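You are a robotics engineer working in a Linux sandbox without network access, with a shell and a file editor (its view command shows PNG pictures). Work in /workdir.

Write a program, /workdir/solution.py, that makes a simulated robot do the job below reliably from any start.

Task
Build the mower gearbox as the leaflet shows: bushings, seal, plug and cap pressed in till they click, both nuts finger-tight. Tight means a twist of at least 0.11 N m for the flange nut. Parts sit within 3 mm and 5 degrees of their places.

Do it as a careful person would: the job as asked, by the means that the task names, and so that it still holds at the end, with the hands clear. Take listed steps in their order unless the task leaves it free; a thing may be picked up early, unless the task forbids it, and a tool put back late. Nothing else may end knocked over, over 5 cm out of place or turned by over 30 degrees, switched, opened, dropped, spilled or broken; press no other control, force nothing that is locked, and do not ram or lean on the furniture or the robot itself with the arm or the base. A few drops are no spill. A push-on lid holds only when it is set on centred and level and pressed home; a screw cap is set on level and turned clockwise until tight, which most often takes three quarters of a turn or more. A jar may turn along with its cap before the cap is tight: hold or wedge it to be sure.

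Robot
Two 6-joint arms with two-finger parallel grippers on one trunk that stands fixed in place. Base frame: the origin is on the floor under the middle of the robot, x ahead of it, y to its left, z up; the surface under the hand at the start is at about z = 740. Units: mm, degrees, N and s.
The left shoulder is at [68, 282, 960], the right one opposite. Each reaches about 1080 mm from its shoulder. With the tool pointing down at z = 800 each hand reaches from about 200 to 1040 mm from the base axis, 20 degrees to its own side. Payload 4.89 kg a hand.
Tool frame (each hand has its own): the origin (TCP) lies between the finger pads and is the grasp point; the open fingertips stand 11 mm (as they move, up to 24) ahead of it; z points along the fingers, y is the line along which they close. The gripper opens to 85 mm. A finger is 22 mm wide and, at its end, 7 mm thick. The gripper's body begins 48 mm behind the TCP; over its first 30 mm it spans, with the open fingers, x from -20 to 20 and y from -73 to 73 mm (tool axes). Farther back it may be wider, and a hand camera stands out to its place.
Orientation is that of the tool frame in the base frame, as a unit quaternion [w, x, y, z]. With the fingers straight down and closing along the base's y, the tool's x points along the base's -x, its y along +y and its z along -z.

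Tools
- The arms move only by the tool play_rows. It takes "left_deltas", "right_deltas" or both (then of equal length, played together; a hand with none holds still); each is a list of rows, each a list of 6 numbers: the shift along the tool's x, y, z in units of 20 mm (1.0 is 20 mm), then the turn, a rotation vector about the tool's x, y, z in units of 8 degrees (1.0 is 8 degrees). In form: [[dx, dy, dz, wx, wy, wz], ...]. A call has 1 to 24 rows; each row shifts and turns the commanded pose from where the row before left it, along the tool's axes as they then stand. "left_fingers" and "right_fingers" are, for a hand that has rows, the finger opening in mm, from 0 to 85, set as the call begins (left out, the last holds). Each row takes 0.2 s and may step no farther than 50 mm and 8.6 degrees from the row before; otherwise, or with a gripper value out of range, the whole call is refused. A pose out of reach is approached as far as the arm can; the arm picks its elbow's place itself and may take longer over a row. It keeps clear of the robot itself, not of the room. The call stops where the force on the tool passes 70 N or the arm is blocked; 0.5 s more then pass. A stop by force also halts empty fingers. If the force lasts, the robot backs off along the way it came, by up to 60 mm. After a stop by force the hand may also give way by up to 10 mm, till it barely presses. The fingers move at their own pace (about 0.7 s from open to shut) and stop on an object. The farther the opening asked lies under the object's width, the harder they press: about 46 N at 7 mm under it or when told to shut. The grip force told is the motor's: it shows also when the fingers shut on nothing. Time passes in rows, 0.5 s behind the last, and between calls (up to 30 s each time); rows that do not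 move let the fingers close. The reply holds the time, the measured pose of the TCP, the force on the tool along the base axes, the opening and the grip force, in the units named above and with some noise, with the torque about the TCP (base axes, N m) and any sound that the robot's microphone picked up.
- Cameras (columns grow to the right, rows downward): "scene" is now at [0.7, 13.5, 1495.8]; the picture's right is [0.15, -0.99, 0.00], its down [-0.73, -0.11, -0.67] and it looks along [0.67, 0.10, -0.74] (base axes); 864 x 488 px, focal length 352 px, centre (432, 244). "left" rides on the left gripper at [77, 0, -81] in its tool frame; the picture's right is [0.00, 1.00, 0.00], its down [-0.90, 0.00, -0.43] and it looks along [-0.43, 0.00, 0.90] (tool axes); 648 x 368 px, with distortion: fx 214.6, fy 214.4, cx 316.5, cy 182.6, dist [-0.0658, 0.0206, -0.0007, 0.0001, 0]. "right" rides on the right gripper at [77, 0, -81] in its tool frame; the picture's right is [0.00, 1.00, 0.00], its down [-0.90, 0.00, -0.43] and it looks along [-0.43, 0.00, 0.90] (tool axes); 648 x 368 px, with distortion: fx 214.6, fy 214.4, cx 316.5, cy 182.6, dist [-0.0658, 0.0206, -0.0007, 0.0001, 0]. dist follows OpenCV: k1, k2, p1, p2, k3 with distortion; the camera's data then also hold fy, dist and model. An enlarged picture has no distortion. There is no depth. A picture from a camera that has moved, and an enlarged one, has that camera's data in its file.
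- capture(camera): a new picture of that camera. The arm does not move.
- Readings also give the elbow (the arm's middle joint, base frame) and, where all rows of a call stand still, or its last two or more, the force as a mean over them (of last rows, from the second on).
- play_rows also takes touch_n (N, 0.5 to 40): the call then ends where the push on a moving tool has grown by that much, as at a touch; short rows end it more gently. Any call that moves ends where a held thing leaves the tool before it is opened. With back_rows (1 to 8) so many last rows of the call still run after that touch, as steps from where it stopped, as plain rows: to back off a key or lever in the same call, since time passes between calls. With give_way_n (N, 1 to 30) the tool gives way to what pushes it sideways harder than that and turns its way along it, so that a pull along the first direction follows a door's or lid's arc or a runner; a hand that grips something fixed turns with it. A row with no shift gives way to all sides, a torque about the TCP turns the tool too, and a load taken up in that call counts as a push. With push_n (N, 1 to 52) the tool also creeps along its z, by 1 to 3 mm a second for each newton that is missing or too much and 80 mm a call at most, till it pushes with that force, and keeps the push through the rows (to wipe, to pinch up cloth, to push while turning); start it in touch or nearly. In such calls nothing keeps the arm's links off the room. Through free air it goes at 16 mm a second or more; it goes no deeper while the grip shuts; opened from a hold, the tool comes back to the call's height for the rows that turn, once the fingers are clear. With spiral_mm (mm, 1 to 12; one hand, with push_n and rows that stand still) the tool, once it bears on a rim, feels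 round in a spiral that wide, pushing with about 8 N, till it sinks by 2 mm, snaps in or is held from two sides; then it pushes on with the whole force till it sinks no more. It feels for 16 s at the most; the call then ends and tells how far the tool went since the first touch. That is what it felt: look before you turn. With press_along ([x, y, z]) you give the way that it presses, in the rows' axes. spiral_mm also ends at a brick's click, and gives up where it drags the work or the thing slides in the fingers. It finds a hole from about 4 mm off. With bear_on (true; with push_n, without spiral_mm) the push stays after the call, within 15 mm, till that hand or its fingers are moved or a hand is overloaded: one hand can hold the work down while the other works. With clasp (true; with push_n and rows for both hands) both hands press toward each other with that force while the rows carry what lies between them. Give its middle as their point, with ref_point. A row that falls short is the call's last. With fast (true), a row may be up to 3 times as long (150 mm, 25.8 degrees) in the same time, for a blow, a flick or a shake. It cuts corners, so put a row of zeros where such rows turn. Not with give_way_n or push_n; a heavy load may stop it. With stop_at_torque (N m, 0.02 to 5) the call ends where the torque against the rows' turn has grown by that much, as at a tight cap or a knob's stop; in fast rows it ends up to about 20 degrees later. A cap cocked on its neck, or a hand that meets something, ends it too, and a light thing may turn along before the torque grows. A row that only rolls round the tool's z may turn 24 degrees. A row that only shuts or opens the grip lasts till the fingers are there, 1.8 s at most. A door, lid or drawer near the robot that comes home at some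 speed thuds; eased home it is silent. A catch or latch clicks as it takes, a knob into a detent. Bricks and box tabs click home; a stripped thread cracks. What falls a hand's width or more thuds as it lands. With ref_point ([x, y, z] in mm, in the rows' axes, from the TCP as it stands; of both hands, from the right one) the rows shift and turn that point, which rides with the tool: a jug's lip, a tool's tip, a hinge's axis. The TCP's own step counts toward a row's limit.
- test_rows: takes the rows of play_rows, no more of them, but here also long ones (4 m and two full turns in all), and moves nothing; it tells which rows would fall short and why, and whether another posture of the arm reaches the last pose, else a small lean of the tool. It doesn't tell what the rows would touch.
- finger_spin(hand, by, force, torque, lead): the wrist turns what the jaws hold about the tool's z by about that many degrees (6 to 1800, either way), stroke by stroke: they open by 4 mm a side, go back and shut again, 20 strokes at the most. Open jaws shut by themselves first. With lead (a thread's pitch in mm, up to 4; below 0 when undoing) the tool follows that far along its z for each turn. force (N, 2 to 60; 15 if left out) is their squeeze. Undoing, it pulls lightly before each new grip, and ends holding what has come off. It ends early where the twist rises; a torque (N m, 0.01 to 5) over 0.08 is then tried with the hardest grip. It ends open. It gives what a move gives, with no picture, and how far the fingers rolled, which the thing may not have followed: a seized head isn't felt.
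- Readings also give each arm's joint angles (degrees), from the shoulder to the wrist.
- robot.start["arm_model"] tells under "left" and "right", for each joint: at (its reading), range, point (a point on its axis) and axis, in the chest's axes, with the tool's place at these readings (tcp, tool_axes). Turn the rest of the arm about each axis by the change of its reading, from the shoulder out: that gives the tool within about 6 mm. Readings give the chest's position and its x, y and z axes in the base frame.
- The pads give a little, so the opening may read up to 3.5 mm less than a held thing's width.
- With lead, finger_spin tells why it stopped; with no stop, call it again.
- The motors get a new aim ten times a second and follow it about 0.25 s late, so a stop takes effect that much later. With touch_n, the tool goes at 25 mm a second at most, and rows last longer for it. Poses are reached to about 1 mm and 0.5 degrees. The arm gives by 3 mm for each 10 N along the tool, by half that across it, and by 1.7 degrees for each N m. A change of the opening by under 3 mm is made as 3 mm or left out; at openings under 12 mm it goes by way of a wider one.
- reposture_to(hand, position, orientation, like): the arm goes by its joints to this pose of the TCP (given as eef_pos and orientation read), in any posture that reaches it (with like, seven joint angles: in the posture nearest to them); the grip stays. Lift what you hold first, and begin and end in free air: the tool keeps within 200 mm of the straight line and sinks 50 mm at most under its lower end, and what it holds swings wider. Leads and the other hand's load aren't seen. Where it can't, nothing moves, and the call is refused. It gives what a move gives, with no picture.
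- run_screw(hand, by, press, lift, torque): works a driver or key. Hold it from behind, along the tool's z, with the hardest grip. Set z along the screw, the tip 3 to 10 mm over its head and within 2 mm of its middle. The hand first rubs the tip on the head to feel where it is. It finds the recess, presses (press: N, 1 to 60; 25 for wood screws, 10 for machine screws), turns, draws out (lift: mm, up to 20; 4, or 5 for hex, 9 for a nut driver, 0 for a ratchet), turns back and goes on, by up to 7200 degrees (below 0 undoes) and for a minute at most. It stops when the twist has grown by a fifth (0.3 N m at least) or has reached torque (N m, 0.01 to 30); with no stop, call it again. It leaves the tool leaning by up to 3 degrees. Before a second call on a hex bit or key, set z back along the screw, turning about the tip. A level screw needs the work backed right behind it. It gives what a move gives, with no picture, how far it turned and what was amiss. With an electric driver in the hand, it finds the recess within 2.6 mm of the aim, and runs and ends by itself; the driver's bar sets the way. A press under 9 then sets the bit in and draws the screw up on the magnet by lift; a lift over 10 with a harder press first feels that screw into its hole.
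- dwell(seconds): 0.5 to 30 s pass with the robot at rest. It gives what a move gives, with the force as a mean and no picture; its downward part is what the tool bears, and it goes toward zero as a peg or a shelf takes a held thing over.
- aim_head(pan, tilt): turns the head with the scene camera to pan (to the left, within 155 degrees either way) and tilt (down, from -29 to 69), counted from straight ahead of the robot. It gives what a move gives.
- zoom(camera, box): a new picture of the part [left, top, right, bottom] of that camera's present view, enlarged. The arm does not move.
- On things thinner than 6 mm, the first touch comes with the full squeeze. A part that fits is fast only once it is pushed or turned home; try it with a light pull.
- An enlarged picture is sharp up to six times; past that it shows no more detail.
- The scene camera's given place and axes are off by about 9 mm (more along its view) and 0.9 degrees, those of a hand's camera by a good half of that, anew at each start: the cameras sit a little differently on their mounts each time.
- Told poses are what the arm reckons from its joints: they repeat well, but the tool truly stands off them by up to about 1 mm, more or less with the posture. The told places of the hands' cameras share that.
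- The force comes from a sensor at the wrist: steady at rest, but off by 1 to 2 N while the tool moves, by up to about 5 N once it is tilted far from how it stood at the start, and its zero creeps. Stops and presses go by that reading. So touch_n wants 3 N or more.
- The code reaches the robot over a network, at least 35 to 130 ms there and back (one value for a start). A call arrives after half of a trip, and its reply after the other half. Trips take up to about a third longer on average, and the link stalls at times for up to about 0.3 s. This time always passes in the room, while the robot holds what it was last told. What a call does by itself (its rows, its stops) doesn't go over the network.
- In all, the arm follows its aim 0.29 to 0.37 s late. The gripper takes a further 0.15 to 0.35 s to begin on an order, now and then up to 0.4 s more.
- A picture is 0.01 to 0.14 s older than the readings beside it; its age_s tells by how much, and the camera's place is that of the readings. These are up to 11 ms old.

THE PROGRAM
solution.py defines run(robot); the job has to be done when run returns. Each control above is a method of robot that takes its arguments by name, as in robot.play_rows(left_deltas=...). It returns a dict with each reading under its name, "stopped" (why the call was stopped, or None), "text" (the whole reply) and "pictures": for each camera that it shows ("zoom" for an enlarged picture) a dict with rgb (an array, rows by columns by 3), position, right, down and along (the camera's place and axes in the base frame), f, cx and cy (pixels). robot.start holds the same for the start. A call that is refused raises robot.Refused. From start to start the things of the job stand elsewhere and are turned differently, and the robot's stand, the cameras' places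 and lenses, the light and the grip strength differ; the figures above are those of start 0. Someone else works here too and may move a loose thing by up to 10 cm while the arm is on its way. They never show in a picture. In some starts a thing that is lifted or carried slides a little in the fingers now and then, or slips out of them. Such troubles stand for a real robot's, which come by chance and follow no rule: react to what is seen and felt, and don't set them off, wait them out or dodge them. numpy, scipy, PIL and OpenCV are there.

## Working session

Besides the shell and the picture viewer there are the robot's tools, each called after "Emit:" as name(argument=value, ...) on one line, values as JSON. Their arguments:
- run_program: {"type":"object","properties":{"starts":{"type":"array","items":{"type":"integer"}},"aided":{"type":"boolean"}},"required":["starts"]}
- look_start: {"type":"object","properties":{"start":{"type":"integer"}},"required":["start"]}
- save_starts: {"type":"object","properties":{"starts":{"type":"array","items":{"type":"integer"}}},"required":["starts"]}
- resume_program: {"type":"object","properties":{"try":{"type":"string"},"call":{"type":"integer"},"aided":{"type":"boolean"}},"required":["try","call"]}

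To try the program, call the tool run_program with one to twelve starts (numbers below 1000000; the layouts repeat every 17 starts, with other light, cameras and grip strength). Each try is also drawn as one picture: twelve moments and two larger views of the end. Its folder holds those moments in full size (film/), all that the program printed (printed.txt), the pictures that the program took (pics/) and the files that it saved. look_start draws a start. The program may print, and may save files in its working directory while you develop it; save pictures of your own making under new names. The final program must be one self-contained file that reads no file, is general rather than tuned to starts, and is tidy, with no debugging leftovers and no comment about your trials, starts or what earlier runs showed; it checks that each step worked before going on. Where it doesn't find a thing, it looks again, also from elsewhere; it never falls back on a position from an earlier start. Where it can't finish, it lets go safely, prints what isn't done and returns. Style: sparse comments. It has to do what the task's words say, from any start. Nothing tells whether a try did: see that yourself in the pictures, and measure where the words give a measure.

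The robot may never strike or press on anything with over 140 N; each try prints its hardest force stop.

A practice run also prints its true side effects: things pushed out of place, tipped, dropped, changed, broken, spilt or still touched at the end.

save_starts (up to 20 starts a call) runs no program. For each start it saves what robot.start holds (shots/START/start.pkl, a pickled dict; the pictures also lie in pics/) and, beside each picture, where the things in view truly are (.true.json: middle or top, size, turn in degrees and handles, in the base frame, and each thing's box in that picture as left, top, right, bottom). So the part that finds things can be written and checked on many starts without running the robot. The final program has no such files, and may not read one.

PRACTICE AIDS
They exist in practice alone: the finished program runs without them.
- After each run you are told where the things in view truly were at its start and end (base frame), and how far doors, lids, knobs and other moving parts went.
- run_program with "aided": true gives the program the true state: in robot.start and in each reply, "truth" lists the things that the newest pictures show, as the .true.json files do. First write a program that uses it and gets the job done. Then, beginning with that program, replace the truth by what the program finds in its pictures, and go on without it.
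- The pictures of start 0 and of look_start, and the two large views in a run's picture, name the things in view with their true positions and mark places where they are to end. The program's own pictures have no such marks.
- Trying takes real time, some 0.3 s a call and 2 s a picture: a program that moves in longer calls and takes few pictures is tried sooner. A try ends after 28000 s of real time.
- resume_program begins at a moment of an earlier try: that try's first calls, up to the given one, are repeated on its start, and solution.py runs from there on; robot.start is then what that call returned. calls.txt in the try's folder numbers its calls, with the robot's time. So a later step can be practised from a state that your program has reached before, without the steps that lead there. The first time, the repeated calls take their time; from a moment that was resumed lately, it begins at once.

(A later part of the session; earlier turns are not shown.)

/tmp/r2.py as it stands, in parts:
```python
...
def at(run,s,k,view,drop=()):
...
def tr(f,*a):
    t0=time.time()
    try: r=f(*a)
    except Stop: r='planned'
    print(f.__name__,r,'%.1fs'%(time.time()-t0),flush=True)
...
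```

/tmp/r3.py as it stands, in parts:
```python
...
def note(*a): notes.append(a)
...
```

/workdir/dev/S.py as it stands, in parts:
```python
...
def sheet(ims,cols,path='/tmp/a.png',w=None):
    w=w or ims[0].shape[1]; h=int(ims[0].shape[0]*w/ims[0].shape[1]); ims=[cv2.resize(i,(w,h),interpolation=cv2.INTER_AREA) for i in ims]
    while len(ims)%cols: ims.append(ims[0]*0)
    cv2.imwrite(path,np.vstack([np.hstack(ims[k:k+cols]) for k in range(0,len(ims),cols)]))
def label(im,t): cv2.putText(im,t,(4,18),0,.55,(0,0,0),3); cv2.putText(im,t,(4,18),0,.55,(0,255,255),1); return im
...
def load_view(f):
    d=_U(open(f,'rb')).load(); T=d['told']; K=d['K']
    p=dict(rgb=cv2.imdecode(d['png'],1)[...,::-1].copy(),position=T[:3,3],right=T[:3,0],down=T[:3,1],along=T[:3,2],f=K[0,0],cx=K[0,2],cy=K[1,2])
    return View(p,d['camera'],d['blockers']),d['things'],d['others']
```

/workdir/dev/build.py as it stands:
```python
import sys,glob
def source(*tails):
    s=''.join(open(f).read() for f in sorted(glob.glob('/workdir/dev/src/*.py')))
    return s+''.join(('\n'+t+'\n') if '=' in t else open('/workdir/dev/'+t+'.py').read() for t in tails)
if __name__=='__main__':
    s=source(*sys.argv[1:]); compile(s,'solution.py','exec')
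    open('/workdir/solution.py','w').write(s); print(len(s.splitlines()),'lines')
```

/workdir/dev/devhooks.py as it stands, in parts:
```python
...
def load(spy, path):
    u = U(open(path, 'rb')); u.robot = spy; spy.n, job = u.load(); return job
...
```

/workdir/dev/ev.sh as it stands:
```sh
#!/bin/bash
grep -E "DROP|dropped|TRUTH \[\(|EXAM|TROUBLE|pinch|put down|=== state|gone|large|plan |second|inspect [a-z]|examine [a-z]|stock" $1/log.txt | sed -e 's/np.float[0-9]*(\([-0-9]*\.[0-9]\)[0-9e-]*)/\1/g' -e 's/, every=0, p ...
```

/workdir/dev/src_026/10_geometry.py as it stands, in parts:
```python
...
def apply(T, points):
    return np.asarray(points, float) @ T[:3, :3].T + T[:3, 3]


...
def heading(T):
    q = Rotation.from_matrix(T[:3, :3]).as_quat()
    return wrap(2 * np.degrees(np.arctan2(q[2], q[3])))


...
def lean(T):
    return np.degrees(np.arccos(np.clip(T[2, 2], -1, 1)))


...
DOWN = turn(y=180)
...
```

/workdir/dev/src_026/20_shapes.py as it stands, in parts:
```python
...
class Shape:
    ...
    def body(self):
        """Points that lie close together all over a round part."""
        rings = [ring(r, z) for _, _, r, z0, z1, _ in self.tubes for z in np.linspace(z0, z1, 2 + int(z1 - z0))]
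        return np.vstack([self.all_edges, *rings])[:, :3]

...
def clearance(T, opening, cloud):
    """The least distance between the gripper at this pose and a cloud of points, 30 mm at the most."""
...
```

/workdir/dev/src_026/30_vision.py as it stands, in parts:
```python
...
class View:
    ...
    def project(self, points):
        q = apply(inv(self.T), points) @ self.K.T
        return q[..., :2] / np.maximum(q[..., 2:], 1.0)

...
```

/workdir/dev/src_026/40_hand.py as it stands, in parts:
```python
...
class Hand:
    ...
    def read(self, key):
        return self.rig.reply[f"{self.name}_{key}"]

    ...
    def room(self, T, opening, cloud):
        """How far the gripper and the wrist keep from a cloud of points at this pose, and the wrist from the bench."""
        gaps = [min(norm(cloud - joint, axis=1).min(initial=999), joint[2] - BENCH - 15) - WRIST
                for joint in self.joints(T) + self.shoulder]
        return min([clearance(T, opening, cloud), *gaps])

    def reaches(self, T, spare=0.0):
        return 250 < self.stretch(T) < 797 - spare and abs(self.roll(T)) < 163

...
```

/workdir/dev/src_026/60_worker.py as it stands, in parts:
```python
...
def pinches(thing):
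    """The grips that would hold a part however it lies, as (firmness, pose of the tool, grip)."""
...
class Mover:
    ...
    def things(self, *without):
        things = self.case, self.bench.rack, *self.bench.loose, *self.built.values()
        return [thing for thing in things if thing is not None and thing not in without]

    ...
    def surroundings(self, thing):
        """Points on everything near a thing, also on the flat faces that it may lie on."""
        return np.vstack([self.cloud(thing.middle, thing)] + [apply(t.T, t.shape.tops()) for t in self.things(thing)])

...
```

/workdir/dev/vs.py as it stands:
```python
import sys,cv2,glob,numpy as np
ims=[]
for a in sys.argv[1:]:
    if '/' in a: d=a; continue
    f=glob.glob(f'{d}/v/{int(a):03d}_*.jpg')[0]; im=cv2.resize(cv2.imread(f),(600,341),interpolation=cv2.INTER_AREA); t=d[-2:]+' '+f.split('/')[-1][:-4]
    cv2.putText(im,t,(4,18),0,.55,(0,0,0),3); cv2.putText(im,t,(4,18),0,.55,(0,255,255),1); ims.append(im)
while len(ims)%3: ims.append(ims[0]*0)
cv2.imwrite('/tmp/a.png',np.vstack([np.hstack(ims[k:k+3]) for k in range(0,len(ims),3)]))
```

```bash
cd /workdir; cat dev/devhooks.py dev/tail_run.py dev/tail_inject.py dev/tail_nasty.py; ls start0/pics shots/0/pics; python3 -c "
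import json,glob
for f in glob.glob('shots/0/pics/*scene*.true.json'):
    for t in json.load(open(f))['things']: print(t)
" | cut -c1-400
```

```text
import pickle, time, os, traceback
np.set_printoptions(suppress=True, precision=2, linewidth=250)
LOG = open('log.txt', 'w', buffering=1)
def note(*a):
    LOG.write('      ' + ' '.join('%.2f' % x if isinstance(x, (float, np.floating)) else str(x) for x in a) + '\n')
class Spy:
    def __init__(s, robot, n=0): s.r, s.n, s.start, s.Refused, s.t0 = robot, n, robot.start, robot.Refused, time.time(); s.truth = robot.start.get('truth')
    def __getattr__(s, name):
        def f(**k):
            s.n += 1; r = getattr(s.r, name)(**k); s.truth = r.get('truth', s.truth)
            if name not in ('zoom', 'capture'):
                o = ' '.join(f"{a}={len(b) if a.endswith('deltas') else round(b, 1) if isinstance(b, float) else b}" for a, b in k.items()).replace('_deltas', '')
                hs = [h for h in ('left', 'right') if h + '_deltas' in k or k.get('hand') == h]
                st = ' '.join(f"{r[h + '_eef_pos']} F{r[h + '_ft_force']} w{r[h + '_gripper_width']}" for h in hs)
                extra = [l for l in r['text'].split('\n') if not l.startswith(('time', 'left_', 'right_', 'left joints', 'right joints', 'chest', 'head pan'))]
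                LOG.write(f"#{s.n} t={r.get('time')} r={time.time()-s.t0:.0f} {name.replace('play_rows', '')} {o} {st} {' | '.join(extra).replace('the force on the tool changed by as much as was asked; the commanded pose now lies on the row' + chr(39) + 's line, as far along as the tool got', 'TOUCH')}\n")
            return r
        return f
class P(pickle.Pickler):
    def persistent_id(s, o):
        if isinstance(o, Spy): return 'robot'
        if isinstance(o, (type, Shape, Grip)):
            for k, v in globals().items():
                if v is o: return k
class U(pickle.Unpickler):
    def persistent_load(s, k): return s.robot if k == 'robot' else globals()[k]
def save(job, tag):
    n = job.rig.robot.n
    P(open(f'state_{tag}.pkl', 'wb')).dump((n, job)); LOG.write(f'=== state {tag} at call {n}\n')
def load(spy, path):
    u = U(open(path, 'rb')); u.robot = spy; spy.n, job = u.load(); return job
def show(tag, view, things, others=()):
    """dev: overlay picture and everything needed to refit offline"""
    os.makedirs('v', exist_ok=True); n = len(os.listdir('v')) // 2
    im = np.ascontiguousarray(view.rgb[..., ::-1]).copy(); raw = cv2.imencode('.png', im)[1]
    for t in things:
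        for q in view.trace(t, others)[1]: cv2.circle(im, tuple((q * 16).astype(int).tolist()), 10, (0, 255, 0), -1, cv2.LINE_AA, 4)
    cv2.imwrite(f'v/{n:03d}_{tag}.jpg', im)
    P(open(f'v/{n:03d}_{tag}.pkl', 'wb')).dump(dict(png=raw, told=view.told, K=view.K, camera=view.camera, blockers=view.blockers, things=list(things), others=list(others)))
    note('view', n, tag)

CENTRES = [(576,249),(770,197),(855,-20),(608,101),(688,-42),(695,50),(425,143),(637,73),(865,212),(700,-37),(914,2),(527,94),(694,74),(534,37),(825,48),(584,-87),(656,57)]
def layout(robot):
    t = robot.start.get('truth') or []; t = t['things'] if isinstance(t, dict) else t
    for x in t:
        if x['name'] == 'gear case': return int(norm(np.subtract(CENTRES, x['centre'][:2]), axis=1).argmin())
RESUME, LAST = None, 99
_Builder = Builder
def run(robot):
    import resource
    spy = Spy(robot); first = -1
    if RESUME: job = load(spy, RESUME[0]); first = RESUME[1]
    else: job = Builder(spy); job.persist(job.explore)
    try:
        if first < 0: save(job, -1); job.persist(job.bring_case)
        while job.open_seats():
            k = len(job.done)
            save(job, f'{k}u{job.undone}' if job.undone else k); note('mem', resource.getrusage(0).ru_maxrss // 1024, 'cpu', time.process_time())
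            if k == LAST: return
            job.persist(job.install)
        print('The gearbox is built.')
    except SETBACKS as t: print('Stopped', len(job.done), t)
    except Exception: print(traceback.format_exc()); note(traceback.format_exc()); return
    try: job.persist(job.withdraw)
    except Trouble as t: print('not clear', t)
    print('troubles:', [l.strip()[8:70] for l in open('log.txt') if 'TROUBLE' in l][:10])

NAME = {CASE: 'gear case', COVER: 'gear cover', BUSHING: 'bronze bushing', INPUT: 'input shaft', IDLER: 'idler shaft', CLUSTER: 'cluster gear', OUTPUT: 'output gear', DOWEL: 'dowel pin', NUT: 'flange nut', PLUG: 'vent plug', SEAL: 'oil seal', PULLEY: 'drive pulley', CAP: 'push cap'}
def truths(job): t = job.rig.robot.truth or []; return t['things'] if isinstance(t, dict) else t
_examine = Finder.examine
def examine(job, thing):
    ok = _examine(job, thing)
    LOG.write(f"EXAM {thing.shape.name} {ok} lean={lean(thing.T):.0f} {thing.middle} true={[(t['centre'], t['tilt']) for t in truths(job) if t['name'] == NAME[thing.shape] and norm(thing.middle[:2] - t['centre'][:2]) < 60]}\n")
    return ok
Finder.examine = examine
_strays = Bench.strays
def strays(B, views, shapes, known):
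    for v in views[:2] * (len(views) < 5): show('wide', v, [], known)
    return _strays(B, views, shapes, known)
Bench.strays = strays
_recover = Builder.recover
def recover(job, looks):
    try: return _recover(job, looks)
    finally: LOG.write(f"TRUTH {[(t['name'], t['centre'], t['tilt']) for t in truths(job) if t.get('tilt', 0) > 4 and t['name'] in NAME.values()]}\n")
Builder.recover = recover
_go = Rig.go
INJ = dict(rng=None, n=0)
def go(rig, paths, fingers=None):
    hand = next((h for h in paths if h.load), None)
    if INJ['rng'] is None: INJ['rng'] = np.random.default_rng(int(abs(rig.robot.start['left_eef_pos'][0]) * 10) + SEED)
    rng = INJ['rng']
    if hand and len(paths) == 1 and hand.load.shape is not CASE and hand.grasp is GRIPS[hand.load.shape] and INJ['n'] < MOST:
        aim = hand.aim; rows = hand.rows([*paths[hand], None]); lifting = hand.lowest(aim) < BENCH + 40
        if len(rows) > 5 and rng.random() < CHANCE * (1 if lifting else 0.15) * WEIGHT.get(hand.load.shape, 1):
            k = int(rng.integers(1, min(len(rows) - 3, 14))); w = hand.opening; INJ['n'] += 1
            if not rig.play({hand: rows[:k]}):
                load, hand.load = hand.load, None
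                rig.play({hand: (rows[k:k + 4] + [STILL] * 3)[:5]}, min(w + 14, 85)); hand.aim = hand.pose; hand.grip(max(hand.grasp.width - 10, 0)); hand.load = load
                load.T = hand.pose @ hand.hold
                LOG.write(f"DROP {load.shape.name} at {load.middle}\n")
            raise Trouble('injected slip')
        hand.aim = aim
    _go(rig, paths, fingers)
Rig.go = go
Builder.tighten = lambda job, seat: job.hand_for(job.case.place).grip(30)
SEED, CHANCE, MOST, WEIGHT = 0, 0.25, 6, {BUSHING: 0.5, SEAL: 2, PULLEY: 1.5, CAP: 1.5, DOWEL: 0.7}

NASTY = {}
def let_fall(job, hand, poses, drift=0):
    """dev: opens the fingers with the load at the first of these poses that has room"""
    cloud = job.cloud(job.case.place) if hand.load.shape in KIT else np.zeros((0, 3))
    for P in poses:
        T = P @ inv(hand.hold)
        if hand.reaches(T) and hand.reaches(above(T, 90), -12) and clearance(T, min(hand.opening + 14, 85), cloud) > 3 and norm(apply(P, hand.load.shape.skin[::5])[:, None] - cloud[::3], axis=2).min(initial=99) > 2.5:
            break
    else: return
    most, globals()['MOST'] = MOST, 0
    try: job.travel(hand, T)
    finally: globals()['MOST'] = most
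    w = hand.opening; load, hand.load = hand.load, None
    hand.grip(min(w + 14, 85)); hand.go(above(hand.aim, 70)); hand.grip(max(hand.grasp.width - 10, 0)); hand.load = load
    load.T = hand.pose @ hand.hold
    LOG.write(f"DROP nasty {load.shape.name} at {load.middle} in case {gap(job.case.T, P)[:3]}\n")
    raise Trouble('injected slip')
def onto_things(job, hand, rng):
    under = [t for t in job.things(hand.load) if t.shape in (NUT, PLUG, SEAL, PULLEY, CAP, BUSHING) or t.shape is RACK and hand.load.shape is COVER]
    tall = np.vstack([job.bench.strangers, job.bench.wall] + [t.skin() for t in job.things(hand.load)]); tall = tall[tall[:, 2] > BENCH + 26]
    for _ in range(200):
        t = under[rng.integers(len(under))]; T = move(*t.place[:2], BENCH + 32) @ turn(z=heading(hand.load.T) + rng.uniform(-20, 20)) @ move(rng.choice([-1, 1]) * rng.uniform(30, 70) * (1.6 if t.shape is RACK else 1), rng.choice([-1, 1]) * rng.uniform(20, 36))
        if norm(tall[:, :2] - T[:2, 3], axis=1).min() > 125: yield T
_insert = Builder.insert
def insert(job, hand, seat):
    k = LEAFLET.index(seat); rng = INJ['rng']; mine = SCRIPT.get(layout(job.rig.robot), ())
    if k in mine and k not in NASTY:
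        NASTY[k] = 1; C = job.case.T; s = lambda: rng.choice([-1, 1]); yaw = lambda: turn(z=heading(hand.load.T) - heading(C) + rng.uniform(-60, 60))
        job.travel(hand, job.hover(hand, above(job.seat_pose(seat, heading(hand.load.T) - heading(C)) @ inv(hand.hold), CRUISE - seat.z))); job.measure_gearbox(hand); C = job.case.T
        if seat.shape is BUSHING: poses = (C @ move(s() * 51.5, s() * 20.5, 24) @ yaw() for _ in range(60))
        elif seat.shape is DOWEL: poses = (C @ move(rng.uniform(-58, -25), s() * rng.uniform(20, 27), 42) @ yaw() @ turn(y=rng.uniform(-15, 15)) for _ in range(100))
        elif seat.shape is COVER: poses = onto_things(job, hand, rng)
        else: poses = (C @ move(rng.uniform(-55, 55), rng.uniform(-24, 24), rng.uniform(75, 115)) @ yaw() @ turn(y=rng.uniform(-12, 12)) for _ in range(100))
        let_fall(job, hand, poses)
    _insert(job, hand, seat)
Builder.insert = insert
_put_down = Handler.put_down
def put_down(job, hand):
    if hand.load.shape is CASE and 'case' not in NASTY and 'case' in SCRIPT.get(layout(job.rig.robot), ()):
        NASTY['case'] = 1; let_fall(job, hand, onto_things(job, hand, INJ['rng']))
    _put_down(job, hand)
Handler.put_down = put_down
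SCRIPT = {}
shots/0/pics:
000_left.json
000_left.png
000_left.true.json
000_right.json
000_right.png
000_right.true.json
000_scene.json
000_scene.png
000_scene.true.json

start0/pics:
000_left.json
000_left.png
000_right.json
000_right.png
000_scene.json
000_scene.png
{'name': 'gear case', 'centre': [576.0, 249.0, 775.0], 'size': [175.0, 76.0, 71.0], 'yaw': -85.0, 'tilt': 0, 'foot_top_z': [740.0, 811.0], 'box': [340, 238, 409, 277]}
{'name': 'input shaft', 'centre': [821.0, 218.0, 786.0], 'size': [27.0, 27.0, 91.0], 'yaw': -161.0, 'tilt': 0, 'foot_top_z': [740.0, 831.0], 'box': [400, 184, 409, 208]}
{'name': 'idler shaft', 'centre': [825.0, 365.0, 773.0], 'size': [10.0, 10.0, 55.0], 'yaw': -90.0, 'tilt': 0, 'foot_top_z': [746.0, 801.0], 'box': [357, 186, 362, 198]}
{'name': 'cluster gear', 'centre': [756.0, -200.0, 756.0], 'size': [55.0, 55.0, 32.0], 'yaw': 165.0, 'tilt': 0, 'foot_top_z': [740.0, 772.0], 'box': [528, 226, 548, 243]}
{'name': 'output gear', 'centre': [825.0, 307.0, 790.0], 'size': [55.0, 55.0, 88.0], 'yaw': -90.0, 'tilt': 0, 'foot_top_z': [746.0, 834.0], 'box': [368, 179, 386, 201]}
{'name': 'dowel pin', 'centre': [826.0, 525.0, 750.0], 'size': [10.0, 10.0, 21.0], 'yaw': 39.0, 'tilt': 0, 'foot_top_z': [740.0, 761.0]}
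{'name': 'dowel pin', 'centre': [705.0, 334.0, 750.0], 'size': [10.0, 10.0, 21.0], 'yaw': -40.0, 'tilt': 0, 'foot_top_z': [740.0, 761.0]}
{'name': 'gear cover', 'centre': [811.0, -14.0, 762.0], 'size': [175.0, 76.0, 45.0], 'yaw': 115.0, 'tilt': 0, 'foot_top_z': [740.0, 785.0], 'box': [447, 197, 508, 230]}
{'name': 'drive pulley', 'centre': [659.0, 539.0, 747.0], 'size': [48.0, 48.0, 15.0], 'yaw': -35.0, 'tilt': 0, 'foot_top_z': [740.0, 755.0], 'box': [279, 222, 297, 238]}
{'name': 'bronze bushing', 'centre': [676.0, 283.0, 746.0], 'size': [22.0, 22.0, 12.0], 'yaw': 116.0, 'tilt': 0, 'foot_top_z': [740.0, 752.0], 'box': [369, 232, 377, 239]}
{'name': 'bronze bushing', 'centre': [796.0, 163.0, 746.0], 'size': [22.0, 22.0, 12.0], 'yaw': -30.0, 'tilt': 0, 'foot_top_z': [740.0, 752.0], 'box': [417, 209, 424, 215]}
{'name': 'bronze bushing', 'centre': [667.0, 409.0, 746.0], 'size': [22.0, 22.0, 12.0], 'yaw': -155.0, 'tilt': 0, 'foot_top_z': [740.0, 752.0], 'box': [327, 229, 335, 236]}
{'name': 'flange nut', 'centre': [706.0, 196.0, 746.0], 'size': [18.0, 18.0, 12.0], 'yaw': -11.0, 'tilt': 0, 'foot_top_z': [740.0, 752.0], 'box': [401, 229, 407, 235]}
{'name': 'flange nut', 'centre': [576.0, -153.0, 746.0], 'size': [18.0, 18.0, 12.0], 'yaw': 65.0, 'tilt': 0, 'foot_top_z': [740.0, 752.0], 'box': [520, 278, 527, 286]}
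{'name': 'oil seal', 'centre': [636.0, -36.0, 744.0], 'size': [24.0, 24.0, 8.0], 'yaw': -114.0, 'tilt': 0, 'foot_top_z': [740.0, 748.0], 'box': [476, 255, 485, 264]}
{'name': 'vent plug', 'centre': [502.0, -55.0, 749.0], 'size': [16.0, 16.0, 18.0], 'yaw': 111.0, 'tilt': 0, 'foot_top_z': [740.0, 758.0], 'box': [482, 296, 489, 303]}
```

```bash
cd /workdir; sed -n 725,822p runs/026_start85/log.txt | grep -E "view|examine|inspect" | cut -c1-100; cat > /tmp/crop.py <<'E'
exec(open('/workdir/dev/S.py').read())
ims=[]
for a in sys.argv[1:]:
    if '/' in a: d=a; continue
    f=glob.glob(f'{d}/v/{int(a):03d}_*.pkl')[0]; v,things,others=load_view(f); t=things[0]
    c=v.project(t.middle); r=int(1.5*t.shape.size*v.K[0,0]/norm(t.middle-v.eye))+8
    im=cv2.getRectSubPix(v.rgb[...,::-1].copy(),(2*r,2*r),tuple(map(float,c))); im=cv2.resize(im,(400,400),interpolation=cv2.INTER_CUBIC)
    ims.append(label(im,d[-2:]+' '+f.split('/')[-1][:-4]))
sheet(ims,4)
E
python3 /tmp/crop.py runs/026_start85 126 127 128 131 132 133 134 135
```

```text
      inspect oil seal 0.98 [-0.23  0.14  1.55] 0.00
      view 126 inspect
      view 127 second
      view 128 learn
      view 129 wide
      view 130 wide
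      examine oil seal 0.94 1.11 0.55 0.00 [639.42 -43.14 743.47] 739.47
      view 131 examine
      view 132 examine
      inspect oil seal 0.98 [ 0.09  0.23 -0.32] 0.00
      view 133 inspect
      view 134 second
      view 135 learn
      view 136 load
      view 137 case
      view 138 load
      view 139 case
      view 140 verify
```

View /tmp/a.png

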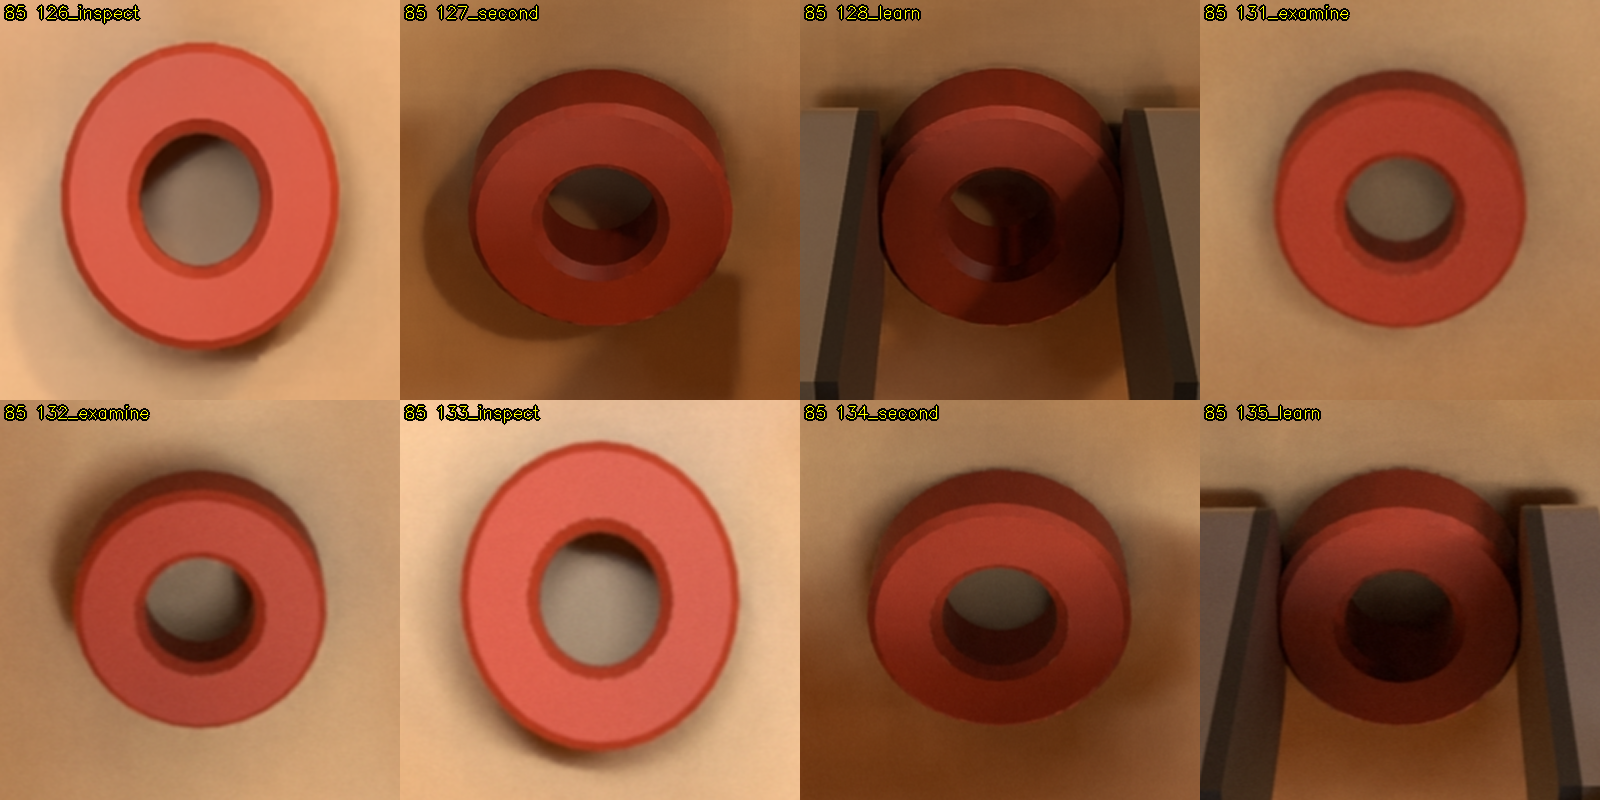

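```bash
cd /workdir; for s in 79 82 83; do echo "== $s"; bash dev/ev.sh runs/026_start$s 170 | awk '/DROP flange/{f=1} f' | head -48; done
```

```text
== 79
DROP flange nut at [516.72 126.55 864.61]
      TROUBLE injected slip 
      dropped flange nut [516.7  126.53 858.61]
      examine flange nut 0.80 0.94 0.33 0.00 [506.03  53.94 803.97] 797.97
EXAM flange nut True lean=0 [506.03  53.94 803.47] true=[([506.0, 54.0, 803.0], 0)]
      stock [('flange nut', [595.0, -261.0, 740.0]), ('flange nut', [506.0, 54.0, 797.0])] of 1
TRUTH [('dowel pin', [474.0, 157.0, 764.0], 180)]
      pinch flange nut right 5.20 0.00 Grip(tip=9.0, width=14.4, x=9.4, y=-1.1) 30.45 0.00
      second 0.88 [ 0.17 -0.16  0.03] True
      view 107 second
      put down flange nut [466.02 -80.   740.43] 0.18 0.18
      TROUBLE a move ended early: stopped in row 5 (right hand): the held thing left the tool; the commanded pose is now the measured one 
      dropped flange nut [496.89  23.74 858.47]
      examine flange nut 0.51 0.92 0.19 103.80 [488.55  61.8  748.08] 739.95
EXAM flange nut True lean=104 [488.55  61.8  747.58] true=[([488.0, 62.0, 748.0], 101)]
      stock [('flange nut', [595.0, -261.0, 740.0]), ('flange nut', [487.0, 56.0, 749.0])] of 1
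TRUTH [('dowel pin', [474.0, 157.0, 764.0], 180), ('flange nut', [488.0, 62.0, 748.0], 101)]
      TROUBLE the flange nut cannot be stood up 
      examine flange nut 0.53 0.95 0.23 101.00 [488.51  61.57 748.33] 740.41
EXAM flange nut True lean=101 [488.51  61.57 747.83] true=[([488.0, 62.0, 748.0], 101)]
      stock [('flange nut', [595.0, -261.0, 740.0]), ('flange nut', [487.0, 56.0, 749.0])] of 1
TRUTH [('dowel pin', [474.0, 157.0, 764.0], 180), ('flange nut', [488.0, 62.0, 748.0], 101)]
      TROUBLE the flange nut cannot be stood up 
      stock [('flange nut', [595.0, -261.0, 740.0])] of 1
TRUTH [('dowel pin', [474.0, 157.0, 764.0], 180), ('flange nut', [488.0, 62.0, 748.0], 101)]
      examine flange nut 0.54 0.96 0.25 101.00 [488.32  61.37 748.39] 740.48
EXAM flange nut True lean=101 [488.32  61.37 747.89] true=[([488.0, 62.0, 748.0], 101)]
      stock [('flange nut', [595.0, -261.0, 740.0]), ('flange nut', [487.0, 56.0, 749.0])] of 1
      TROUBLE the flange nut cannot be stood up 
      examine flange nut 0.52 0.93 0.22 101.00 [488.4   61.53 748.35] 740.43
EXAM flange nut True lean=101 [488.4   61.53 747.85] true=[([488.0, 62.0, 748.0], 101)]
      stock [('flange nut', [595.0, -261.0, 740.0]), ('flange nut', [487.0, 56.0, 749.0])] of 1
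TRUTH [('dowel pin', [474.0, 157.0, 764.0], 180), ('flange nut', [488.0, 62.0, 748.0], 101)]
      TROUBLE the flange nut cannot be stood up 
      examine flange nut 0.54 0.96 0.20 101.00 [488.34  61.42 748.5 ] 740.59
EXAM flange nut True lean=101 [488.34  61.42 748.  ] true=[([488.0, 62.0, 748.0], 101)]
      stock [('flange nut', [595.0, -261.0, 740.0]), ('flange nut', [487.0, 56.0, 749.0])] of 1
TRUTH [('dowel pin', [474.0, 157.0, 764.0], 180), ('flange nut', [488.0, 62.0, 748.0], 101)]
      TROUBLE the flange nut cannot be stood up 
      examine flange nut 0.54 0.96 0.21 101.00 [488.36  61.64 748.5 ] 740.58
EXAM flange nut True lean=101 [488.36  61.64 748.  ] true=[([488.0, 62.0, 748.0], 101)]
      stock [('flange nut', [595.0, -261.0, 740.0]), ('flange nut', [487.0, 56.0, 749.0])] of 1
TRUTH [('dowel pin', [474.0, 157.0, 764.0], 180), ('flange nut', [488.0, 62.0, 748.0], 101)]
      TROUBLE the flange nut cannot be stood up 
      stock [('flange nut', [595.0, -261.0, 740.0])] of 1
TRUTH [('dowel pin', [474.0, 157.0, 764.0], 180), ('flange nut', [488.0, 62.0, 748.0], 101)]
      examine flange nut 0.52 0.93 0.21 101.00 [488.31  61.64 748.53] 740.61
EXAM flange nut True lean=101 [488.31  61.64 748.03] true=[([488.0, 62.0, 748.0], 101)]
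== 82
DROP flange nut at [ 703.08 -109.85  864.61]
      TROUBLE injected slip 
      dropped flange nut [ 703.08 -109.82  858.61]
      examine flange nut 0.90 1.06 0.47 0.00 [ 667.94 -213.23  746.57] 740.57
EXAM flange nut True lean=0 [ 667.94 -213.23  746.07] true=[([668.0, -214.0, 746.0], 0)]
      stock [('flange nut', [631.0, -31.0, 739.0]), ('flange nut', [668.0, -213.0, 740.0])] of 1
      plan flange nut right 6.87 15.00 0 31.80 [631.   -31.24 739.32]
      inspect flange nut 0.95 [0.1  0.04 1.23] 0.00
      second 0.87 [ 0.13  0.27 -0.04] True
      view 100 second
DROP flange nut at [727.86  18.77 864.14]
      TROUBLE injected slip 
      dropped flange nut [727.88  18.75 858.14]
      examine flange nut 0.57 1.01 0.33 102.78 [686.4    9.23 748.05] 739.99
EXAM flange nut True lean=103 [686.4    9.23 748.15] true=[([686.0, 10.0, 748.0], 101)]
      stock [('flange nut', [668.0, -213.0, 740.0]), ('flange nut', [690.0, 14.0, 749.0])] of 1
TRUTH [('flange nut', [686.0, 10.0, 748.0], 101)]
      TROUBLE the flange nut cannot be stood up 
      examine flange nut 0.59 1.06 0.34 101.00 [686.14   9.03 747.64] 739.73
EXAM flange nut True lean=101 [686.14   9.03 747.74] true=[([686.0, 10.0, 748.0], 101)]
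      stock [('flange nut', [668.0, -213.0, 740.0]), ('flange nut', [689.0, 14.0, 749.0])] of 1
TRUTH [('flange nut', [686.0, 10.0, 748.0], 101)]
      TROUBLE the flange nut cannot be stood up 
      examine flange nut 0.58 1.04 0.36 101.00 [685.98   9.07 748.11] 740.19
EXAM flange nut True lean=101 [685.98   9.07 748.21] true=[([686.0, 10.0, 748.0], 101)]
      stock [('flange nut', [668.0, -213.0, 740.0]), ('flange nut', [689.0, 14.0, 749.0])] of 1
TRUTH [('flange nut', [686.0, 10.0, 748.0], 101)]
      TROUBLE the flange nut cannot be stood up 
      examine flange nut 0.58 1.03 0.37 101.00 [686.28   9.19 747.83] 739.92
EXAM flange nut True lean=101 [686.28   9.19 747.93] true=[([686.0, 10.0, 748.0], 101)]
      stock [('flange nut', [668.0, -213.0, 740.0]), ('flange nut', [689.0, 14.0, 749.0])] of 1
TRUTH [('flange nut', [686.0, 10.0, 748.0], 101)]
      TROUBLE the flange nut cannot be stood up 
      examine flange nut 0.58 1.03 0.42 101.00 [686.46   9.47 748.03] 740.12
EXAM flange nut True lean=101 [686.46   9.47 748.13] true=[([686.0, 10.0, 748.0], 101)]
      stock [('flange nut', [668.0, -213.0, 740.0]), ('flange nut', [690.0, 14.0, 749.0])] of 1
TRUTH [('flange nut', [686.0, 10.0, 748.0], 101)]
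      TROUBLE the flange nut cannot be stood up 
      examine flange nut 0.60 1.08 0.34 101.00 [685.95   8.78 747.54] 739.62
EXAM flange nut True lean=101 [685.95   8.78 747.64] true=[([686.0, 10.0, 748.0], 101)]
      stock [('flange nut', [668.0, -213.0, 740.0]), ('flange nut', [689.0, 14.0, 749.0])] of 1
TRUTH [('flange nut', [686.0, 10.0, 748.0], 101)]
      TROUBLE the flange nut cannot be stood up 
      examine flange nut 0.56 0.99 0.37 102.69 [685.82   9.16 749.84] 741.76
EXAM flange nut True lean=103 [685.82   9.16 749.94] true=[([686.0, 10.0, 748.0], 101)]
      stock [('flange nut', [668.0, -213.0, 740.0]), ('flange nut', [689.0, 14.0, 751.0])] of 1
TRUTH [('flange nut', [686.0, 10.0, 748.0], 101)]
      TROUBLE the flange nut cannot be stood up 
== 83
```

```bash
cd /workdir; for s in 79 82; do grep -B3 -m2 "EXAM flange nut True lean=101" runs/026_start$s/log.txt | grep view | tail -2; grep "=== state" runs/026_start$s/log.txt | tail -1; done; bash dev/ev.sh runs/026_start83 170 | tail -70
```

```text
      view 115 examine
      view 116 examine
=== state 10 at call 321
      view 108 examine
      view 109 examine
=== state 10 at call 300
=== state 7 at call 261
      plan dowel pin left 11.95 330.00 0 28 [812.   -49.11 739.42]
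      inspect dowel pin 0.78 [-1.12  0.3   0.77] 0.00
      second 0.78 [-0.44 -0.76  0.05] True
      view 77 second
=== state 8 at call 279
      plan dowel pin right 10.94 15.00 0 28 [863.   -15.92 739.94]
      inspect dowel pin 0.74 [ 3.07 -1.57  1.34] 0.00
      second 0.69 [ 0.49 -0.21  0.03] True
      view 85 second
=== state 9 at call 298
      plan cover right 8.87 277.69 0 85 [ 807.95 -364.48  740.  ]
      inspect cover 0.90 [-0.25 -0.84  1.09] 0.00
      second 0.82 [ 0.22  0.29 -0.06] True
      view 93 second
=== state 10 at call 316
      plan flange nut right 12.49 0.00 0 31.80 [709.    -8.92 739.94]
      inspect flange nut 0.92 [ 2.45 -1.27  1.37] 0.00
      second 0.87 [-0.12 -0.47  0.03] True
      view 101 second
DROP nasty flange nut at [552.37 -79.05 930.51] in case [ 26.78 -14.89 113.07]
      TROUBLE injected slip 
      dropped flange nut [552.41 -79.04 924.51]
      stock [('flange nut', [859.0, -113.0, 739.0])] of 1
TRUTH [('flange nut', [558.0, -48.0, 748.0], 95)]
      examine flange nut 0.24 0.41 1.57 101.00 [550.57 -47.37 774.37] 766.45
EXAM flange nut False lean=100 [558.85 -51.47 747.14] true=[([558.0, -48.0, 748.0], 95)]
      stock [('flange nut', [859.0, -113.0, 739.0])] of 1
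      plan flange nut right 11.42 345.00 0 31.80 [ 859.   -113.11  739.42]
      inspect flange nut 0.88 [ 0.22 -0.25  1.88] 0.00
      second 0.87 [ 0.15 -0.29  0.  ] True
      view 109 second
=== state 11 at call 385
      stock [] of 1
      TROUBLE the flange nut was not found 
TRUTH [('flange nut', [558.0, -48.0, 748.0], 95)]
      stock [] of 1
      TROUBLE the flange nut was not found 
TRUTH [('flange nut', [558.0, -48.0, 748.0], 95)]
      examine flange nut 0.26 0.44 1.61 101.24 [555.41 -50.15 750.91] 742.65
EXAM flange nut False lean=180 [557.15 -48.29 747.3 ] true=[([558.0, -48.0, 748.0], 95)]
      stock [] of 1
      TROUBLE the flange nut was not found 
TRUTH [('flange nut', [558.0, -48.0, 748.0], 95)]
      stock [] of 1
      TROUBLE the flange nut was not found 
TRUTH [('flange nut', [558.0, -48.0, 748.0], 95)]
      stock [] of 1
      TROUBLE the flange nut was not found 
TRUTH [('flange nut', [558.0, -48.0, 748.0], 95)]
      stock [] of 1
      TROUBLE the flange nut was not found 
TRUTH [('flange nut', [558.0, -48.0, 748.0], 95)]
      stock [] of 1
      TROUBLE the flange nut was not found 
TRUTH [('flange nut', [558.0, -48.0, 748.0], 95)]
      stock [] of 1
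      TROUBLE the flange nut was not found 
TRUTH [('flange nut', [558.0, -48.0, 748.0], 95)]
      stock [] of 1
      TROUBLE the flange nut was not found 
TRUTH [('flange nut', [558.0, -48.0, 748.0], 95)]
      stock [] of 1
      TROUBLE the flange nut was not found 
TRUTH [('flange nut', [558.0, -48.0, 748.0], 95)]
      stock [] of 1
      TROUBLE the flange nut was not found 
TRUTH [('flange nut', [558.0, -48.0, 748.0], 95)]
      stock [] of 1
      TROUBLE the flange nut was not found 
```

```bash
cd /workdir; grep -B3 "EXAM flange nut False" runs/026_start83/log.txt | grep view; cat > /tmp/r8.py <<'E'
exec(open('/tmp/r2.py').read().split("if __name__")[0])
for s,view in ((79,116),(82,109)):
    job,t=at('026',s,10,view)
    print('==',s,'in case',apply(inv(job.case.T),t.middle),'axis',(inv(job.case.T)@t.T)[:3,2],'case hd %.0f'%heading(job.case.T),[x.shape.name for x in job.things()])
    cloud=job.surroundings(t); own=apply(t.T,t.shape.body()); close=cloud[norm(cloud-t.middle,axis=1)<t.shape.size+35]
    R_=[]
    for f,T,g in pinches(t):
        R_.append((min(clearance(T,g.width+7,cloud),9),f,lean(T@DOWN),g.width,[h.reaches(T) for h in job.hands],[round(h.room(T,g.width+7,cloud),1) for h in job.hands],clearance(T,g.width+3,own[::3])))
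    R_.sort(key=lambda r:-r[0]); print(len(R_))
    for r in R_[:8]: note(*r)
    T=t.T.copy(); tr(job.pinch,t); t.T=T; tr(job.rake,t)
E
python3 /tmp/r8.py; python3 dev/vs.py runs/026_start79 115 116 runs/026_start82 108 109 runs/026_start83 $(grep -B3 "EXAM flange nut False" runs/026_start83/log.txt | grep view | awk '{print $2}')
```

```text
      view 106 examine
      view 107 examine
      view 114 examine
      view 115 examine
== 79 in case [ 16.28 -48.75   7.49] axis [-0.83  0.52 -0.19] case hd -70 ['case', 'rack', 'oil seal', 'push cap', 'pulley', 'vent plug', 'flange nut', 'bushing', 'bushing', 'bushing', 'cover', 'flange nut']
1178
    -2.92 0.01 48.00 18.61 [np.True_, np.True_] [-2.9, -2.9] 1.50
    -2.92 0.01 48.00 18.61 [np.True_, np.True_] [-2.9, -2.9] 1.50
    -3.25 1.50 48.00 20.00 [np.True_, np.True_] [-3.2, -3.2] 1.50
    -3.25 1.50 48.00 20.00 [np.True_, np.False_] [-3.2, -3.2] 1.50
    -3.25 1.57 24.00 20.00 [np.True_, np.True_] [-3.2, -3.2] 1.50
    -3.25 0.85 48.00 20.00 [np.True_, np.False_] [-3.2, -3.2] 1.50
    -3.25 1.57 24.00 20.00 [np.True_, np.False_] [-3.2, -3.2] 1.50
    -3.25 0.85 48.00 20.00 [np.True_, np.True_] [-3.2, -3.2] 1.50
pinch False 1.1s
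rake False 27.3s
== 82 in case [ -1.97 -48.83   7.71] axis [ 0.94 -0.28 -0.19] case hd -107 ['case', 'rack', 'push cap', 'pulley', 'oil seal', 'vent plug', 'flange nut', 'bushing', 'bushing', 'bushing', 'cover', 'flange nut']
1178
    -2.49 0.87 24.00 18.61 [np.True_, np.True_] [-2.5, -2.5] 1.50
    -2.49 0.87 24.00 18.61 [np.True_, np.True_] [-2.5, -2.5] 1.50
    -3.59 1.66 24.00 18.61 [np.True_, np.True_] [-3.6, -3.6] 1.50
    -3.59 1.66 24.00 18.61 [np.True_, np.True_] [-3.6, -3.6] 1.50
    -4.52 1.66 48.00 20.00 [np.True_, np.True_] [-4.5, -4.5] 1.50
    -4.52 1.66 48.00 20.00 [np.True_, np.True_] [-4.5, -4.5] 1.50
    -4.86 1.33 24.00 18.61 [np.True_, np.True_] [-4.9, -4.9] 1.50
    -4.86 1.33 24.00 18.61 [np.True_, np.True_] [-4.9, -4.9] 1.50
pinch False 1.2s
rake False 24.8s
```

View /tmp/a.png

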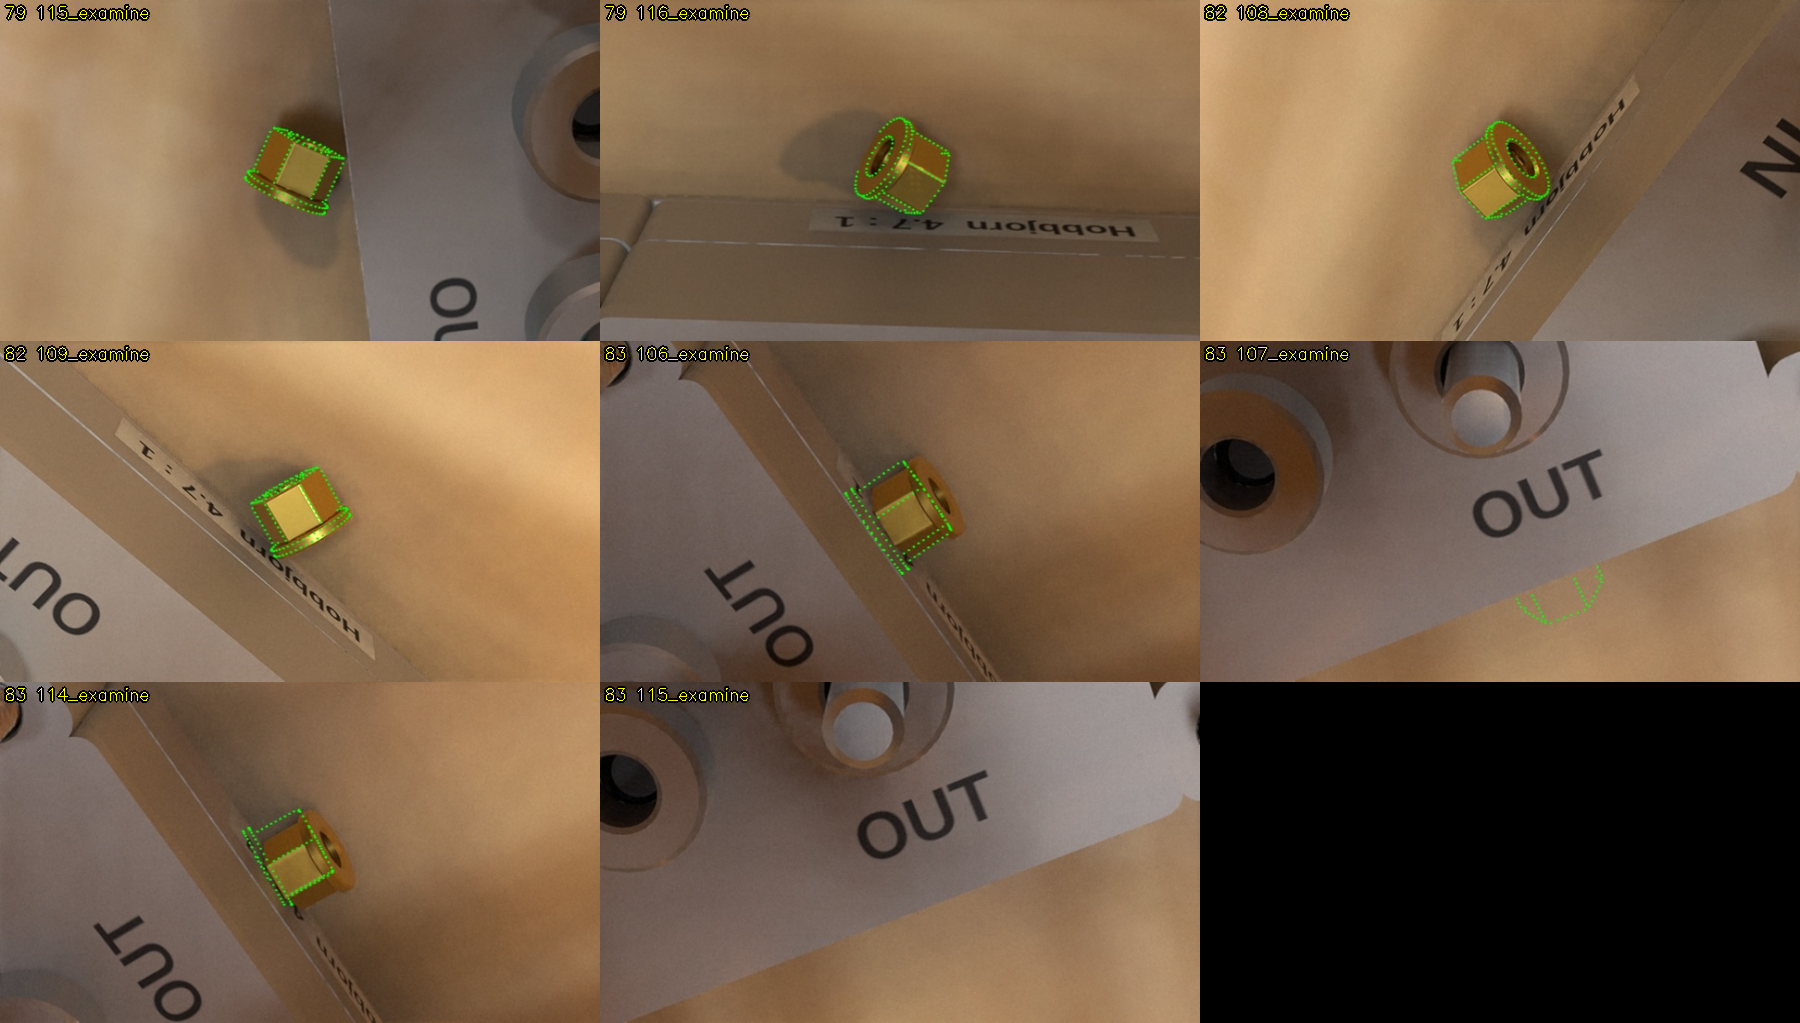

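```bash
cd /workdir; awk '/DROP nasty flange/{f=1} f' runs/026_start83/log.txt | grep -E "stray|stock|examine f" | sed -e 's/\[ */[/' | awk '/stray/{gsub(/[\[\]]/,""); if (($2-558)^2+($3+48)^2<1600) print; else n++; next} {print "(" n " others)", $0; n=0}' | cut -c1-150 | head -50; grep -n -A14 "DROP nasty flange" runs/026_start83/log.txt | cut -c1-170 | head -30
```

```text
      stray 558. -44. 0.39 False 0.31 1.67 101.00 0.45
      stray 558. -52. 0.49 True 0.31 1.67 101.00 0.42
      stray 558. -84. 0.36 True 0.21 3.03 101.04 -0.04
(17 others)       stock [('flange nut', [859.0, -113.0, 739.0])] of 1
      stray 558. -44. 0.72 False 0.47 0.29 100.05 0.89
      stray 554. -48. 0.61 True 0.36 1.69 101.00 0.41
      stray 554. -80. 0.51 True 0.25 2.90 174.41 0.05
(17 others)       examine flange nut 0.24 0.41 1.57 101.00 [550.57 -47.37 774.37] 766.45
(0 others)       stock [('flange nut', [859.0, -113.0, 739.0])] of 1
      stray 558. -40. 0.51 False 0.37 2.05 101.00 0.54
      stray 558. -60. 0.56 True 0.37 2.05 101.00 0.30
      stray 578. -56. 0.29 True 0.25 2.84 0.00 -0.06
(17 others)       stock [] of 1
      stray 558. -44. 0.61 False 0.45 0.66 0.00 0.73
      stray 538. -48. 0.19 False 0.42 0.46 92.38 0.64
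      stray 558. -48. 0.48 True 0.45 0.66 0.00 0.62
      stray 542. -72. 0.37 True 0.33 0.75 171.39 0.57
      stray 574. -72. 0.30 True 0.48 0.65 0.00 0.50
(15 others)       stock [] of 1
      stray 558. -44. 0.72 False 0.53 0.63 180.00 0.99
      stray 558. -48. 0.59 True 0.23 1.79 180.00 0.38
      stray 554. -80. 0.53 True 0.28 2.82 6.23 0.07
(17 others)       examine flange nut 0.26 0.44 1.61 101.24 [555.41 -50.15 750.91] 742.65
(0 others)       stock [] of 1
      stray 558. -40. 0.50 False 0.38 2.01 101.00 0.58
      stray 558. -60. 0.57 True 0.38 2.01 101.00 0.32
      stray 578. -56. 0.29 True 0.38 2.08 101.00 0.17
(17 others)       stock [] of 1
      stray 558. -44. 0.62 False 0.46 0.49 94.45 1.03
      stray 558. -48. 0.50 True 0.46 0.49 94.45 0.73
      stray 542. -72. 0.37 True 0.39 0.76 180.00 0.57
      stray 574. -72. 0.31 True 0.46 0.68 0.00 0.51
(16 others)       stock [] of 1
      stray 558. -44. 0.72 False 0.53 0.83 0.00 0.67
      stray 558. -48. 0.60 True 0.29 1.70 101.00 0.41
      stray 554. -80. 0.52 True 0.30 2.83 0.00 0.07
(17 others)       stock [] of 1
      stray 558. -40. 0.52 False 0.37 2.09 101.00 0.53
      stray 558. -60. 0.57 True 0.37 2.09 101.00 0.29
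      stray 594. -52. 0.30 True 0.14 1.50 101.00 0.35
(17 others)       stock [] of 1
      stray 558. -44. 0.61 False 0.47 0.66 0.00 0.75
      stray 558. -48. 0.49 True 0.47 0.66 0.00 0.62
      stray 542. -72. 0.38 True 0.34 0.74 180.00 0.58
      stray 574. -72. 0.31 True 0.47 0.66 0.00 0.51
(16 others)       stock [] of 1
      stray 558. -44. 0.73 False 0.26 1.88 0.00 0.36
      stray 558. -48. 0.59 True 0.26 1.88 0.00 0.36
      stray 554. -80. 0.52 True 0.31 2.90 0.00 0.05
(17 others)       stock [] of 1
552:DROP nasty flange nut at [552.37 -79.05 930.51] in case [ 26.78 -14.89 113.07]
553-      TROUBLE injected slip 
554-      dropped flange nut [552.41 -79.04 924.51]
555-#330 t=603.5 r=2164  right=4 [587.7, -155.7, 984.3] F[-0.3, 1.9, -0.3] w4.3 
556-#332 t=605.3 r=2169  right=5 [588.5, -15.5, 985.1] F[-0.4, 0.8, -0.2] w4.3 
557-      view 104 wide
558-      view 105 wide
559-      stray [ 686. -124.] 0.47 False 0.18 1.92 101.00 0.35
560-      stray [558. -44.] 0.39 False 0.31 1.67 101.00 0.45
561-      stray [686. -96.] 0.26 False 0.14 1.90 101.00 0.19
562-      stray [ 658. -128.] 0.24 False 0.17 1.96 180.00 0.15
563-      stray [ 626. -132.] 0.22 False 0.21 2.30 101.00 0.03
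564-      stray [646. -36.] 0.20 False 0.14 2.30 0.00 0.01
565-      stray [690. -76.] 0.20 False 0.18 2.13 101.00 0.06
566-      stray [ 602. -136.] 0.17 False 0.21 1.68 0.00 0.17
```

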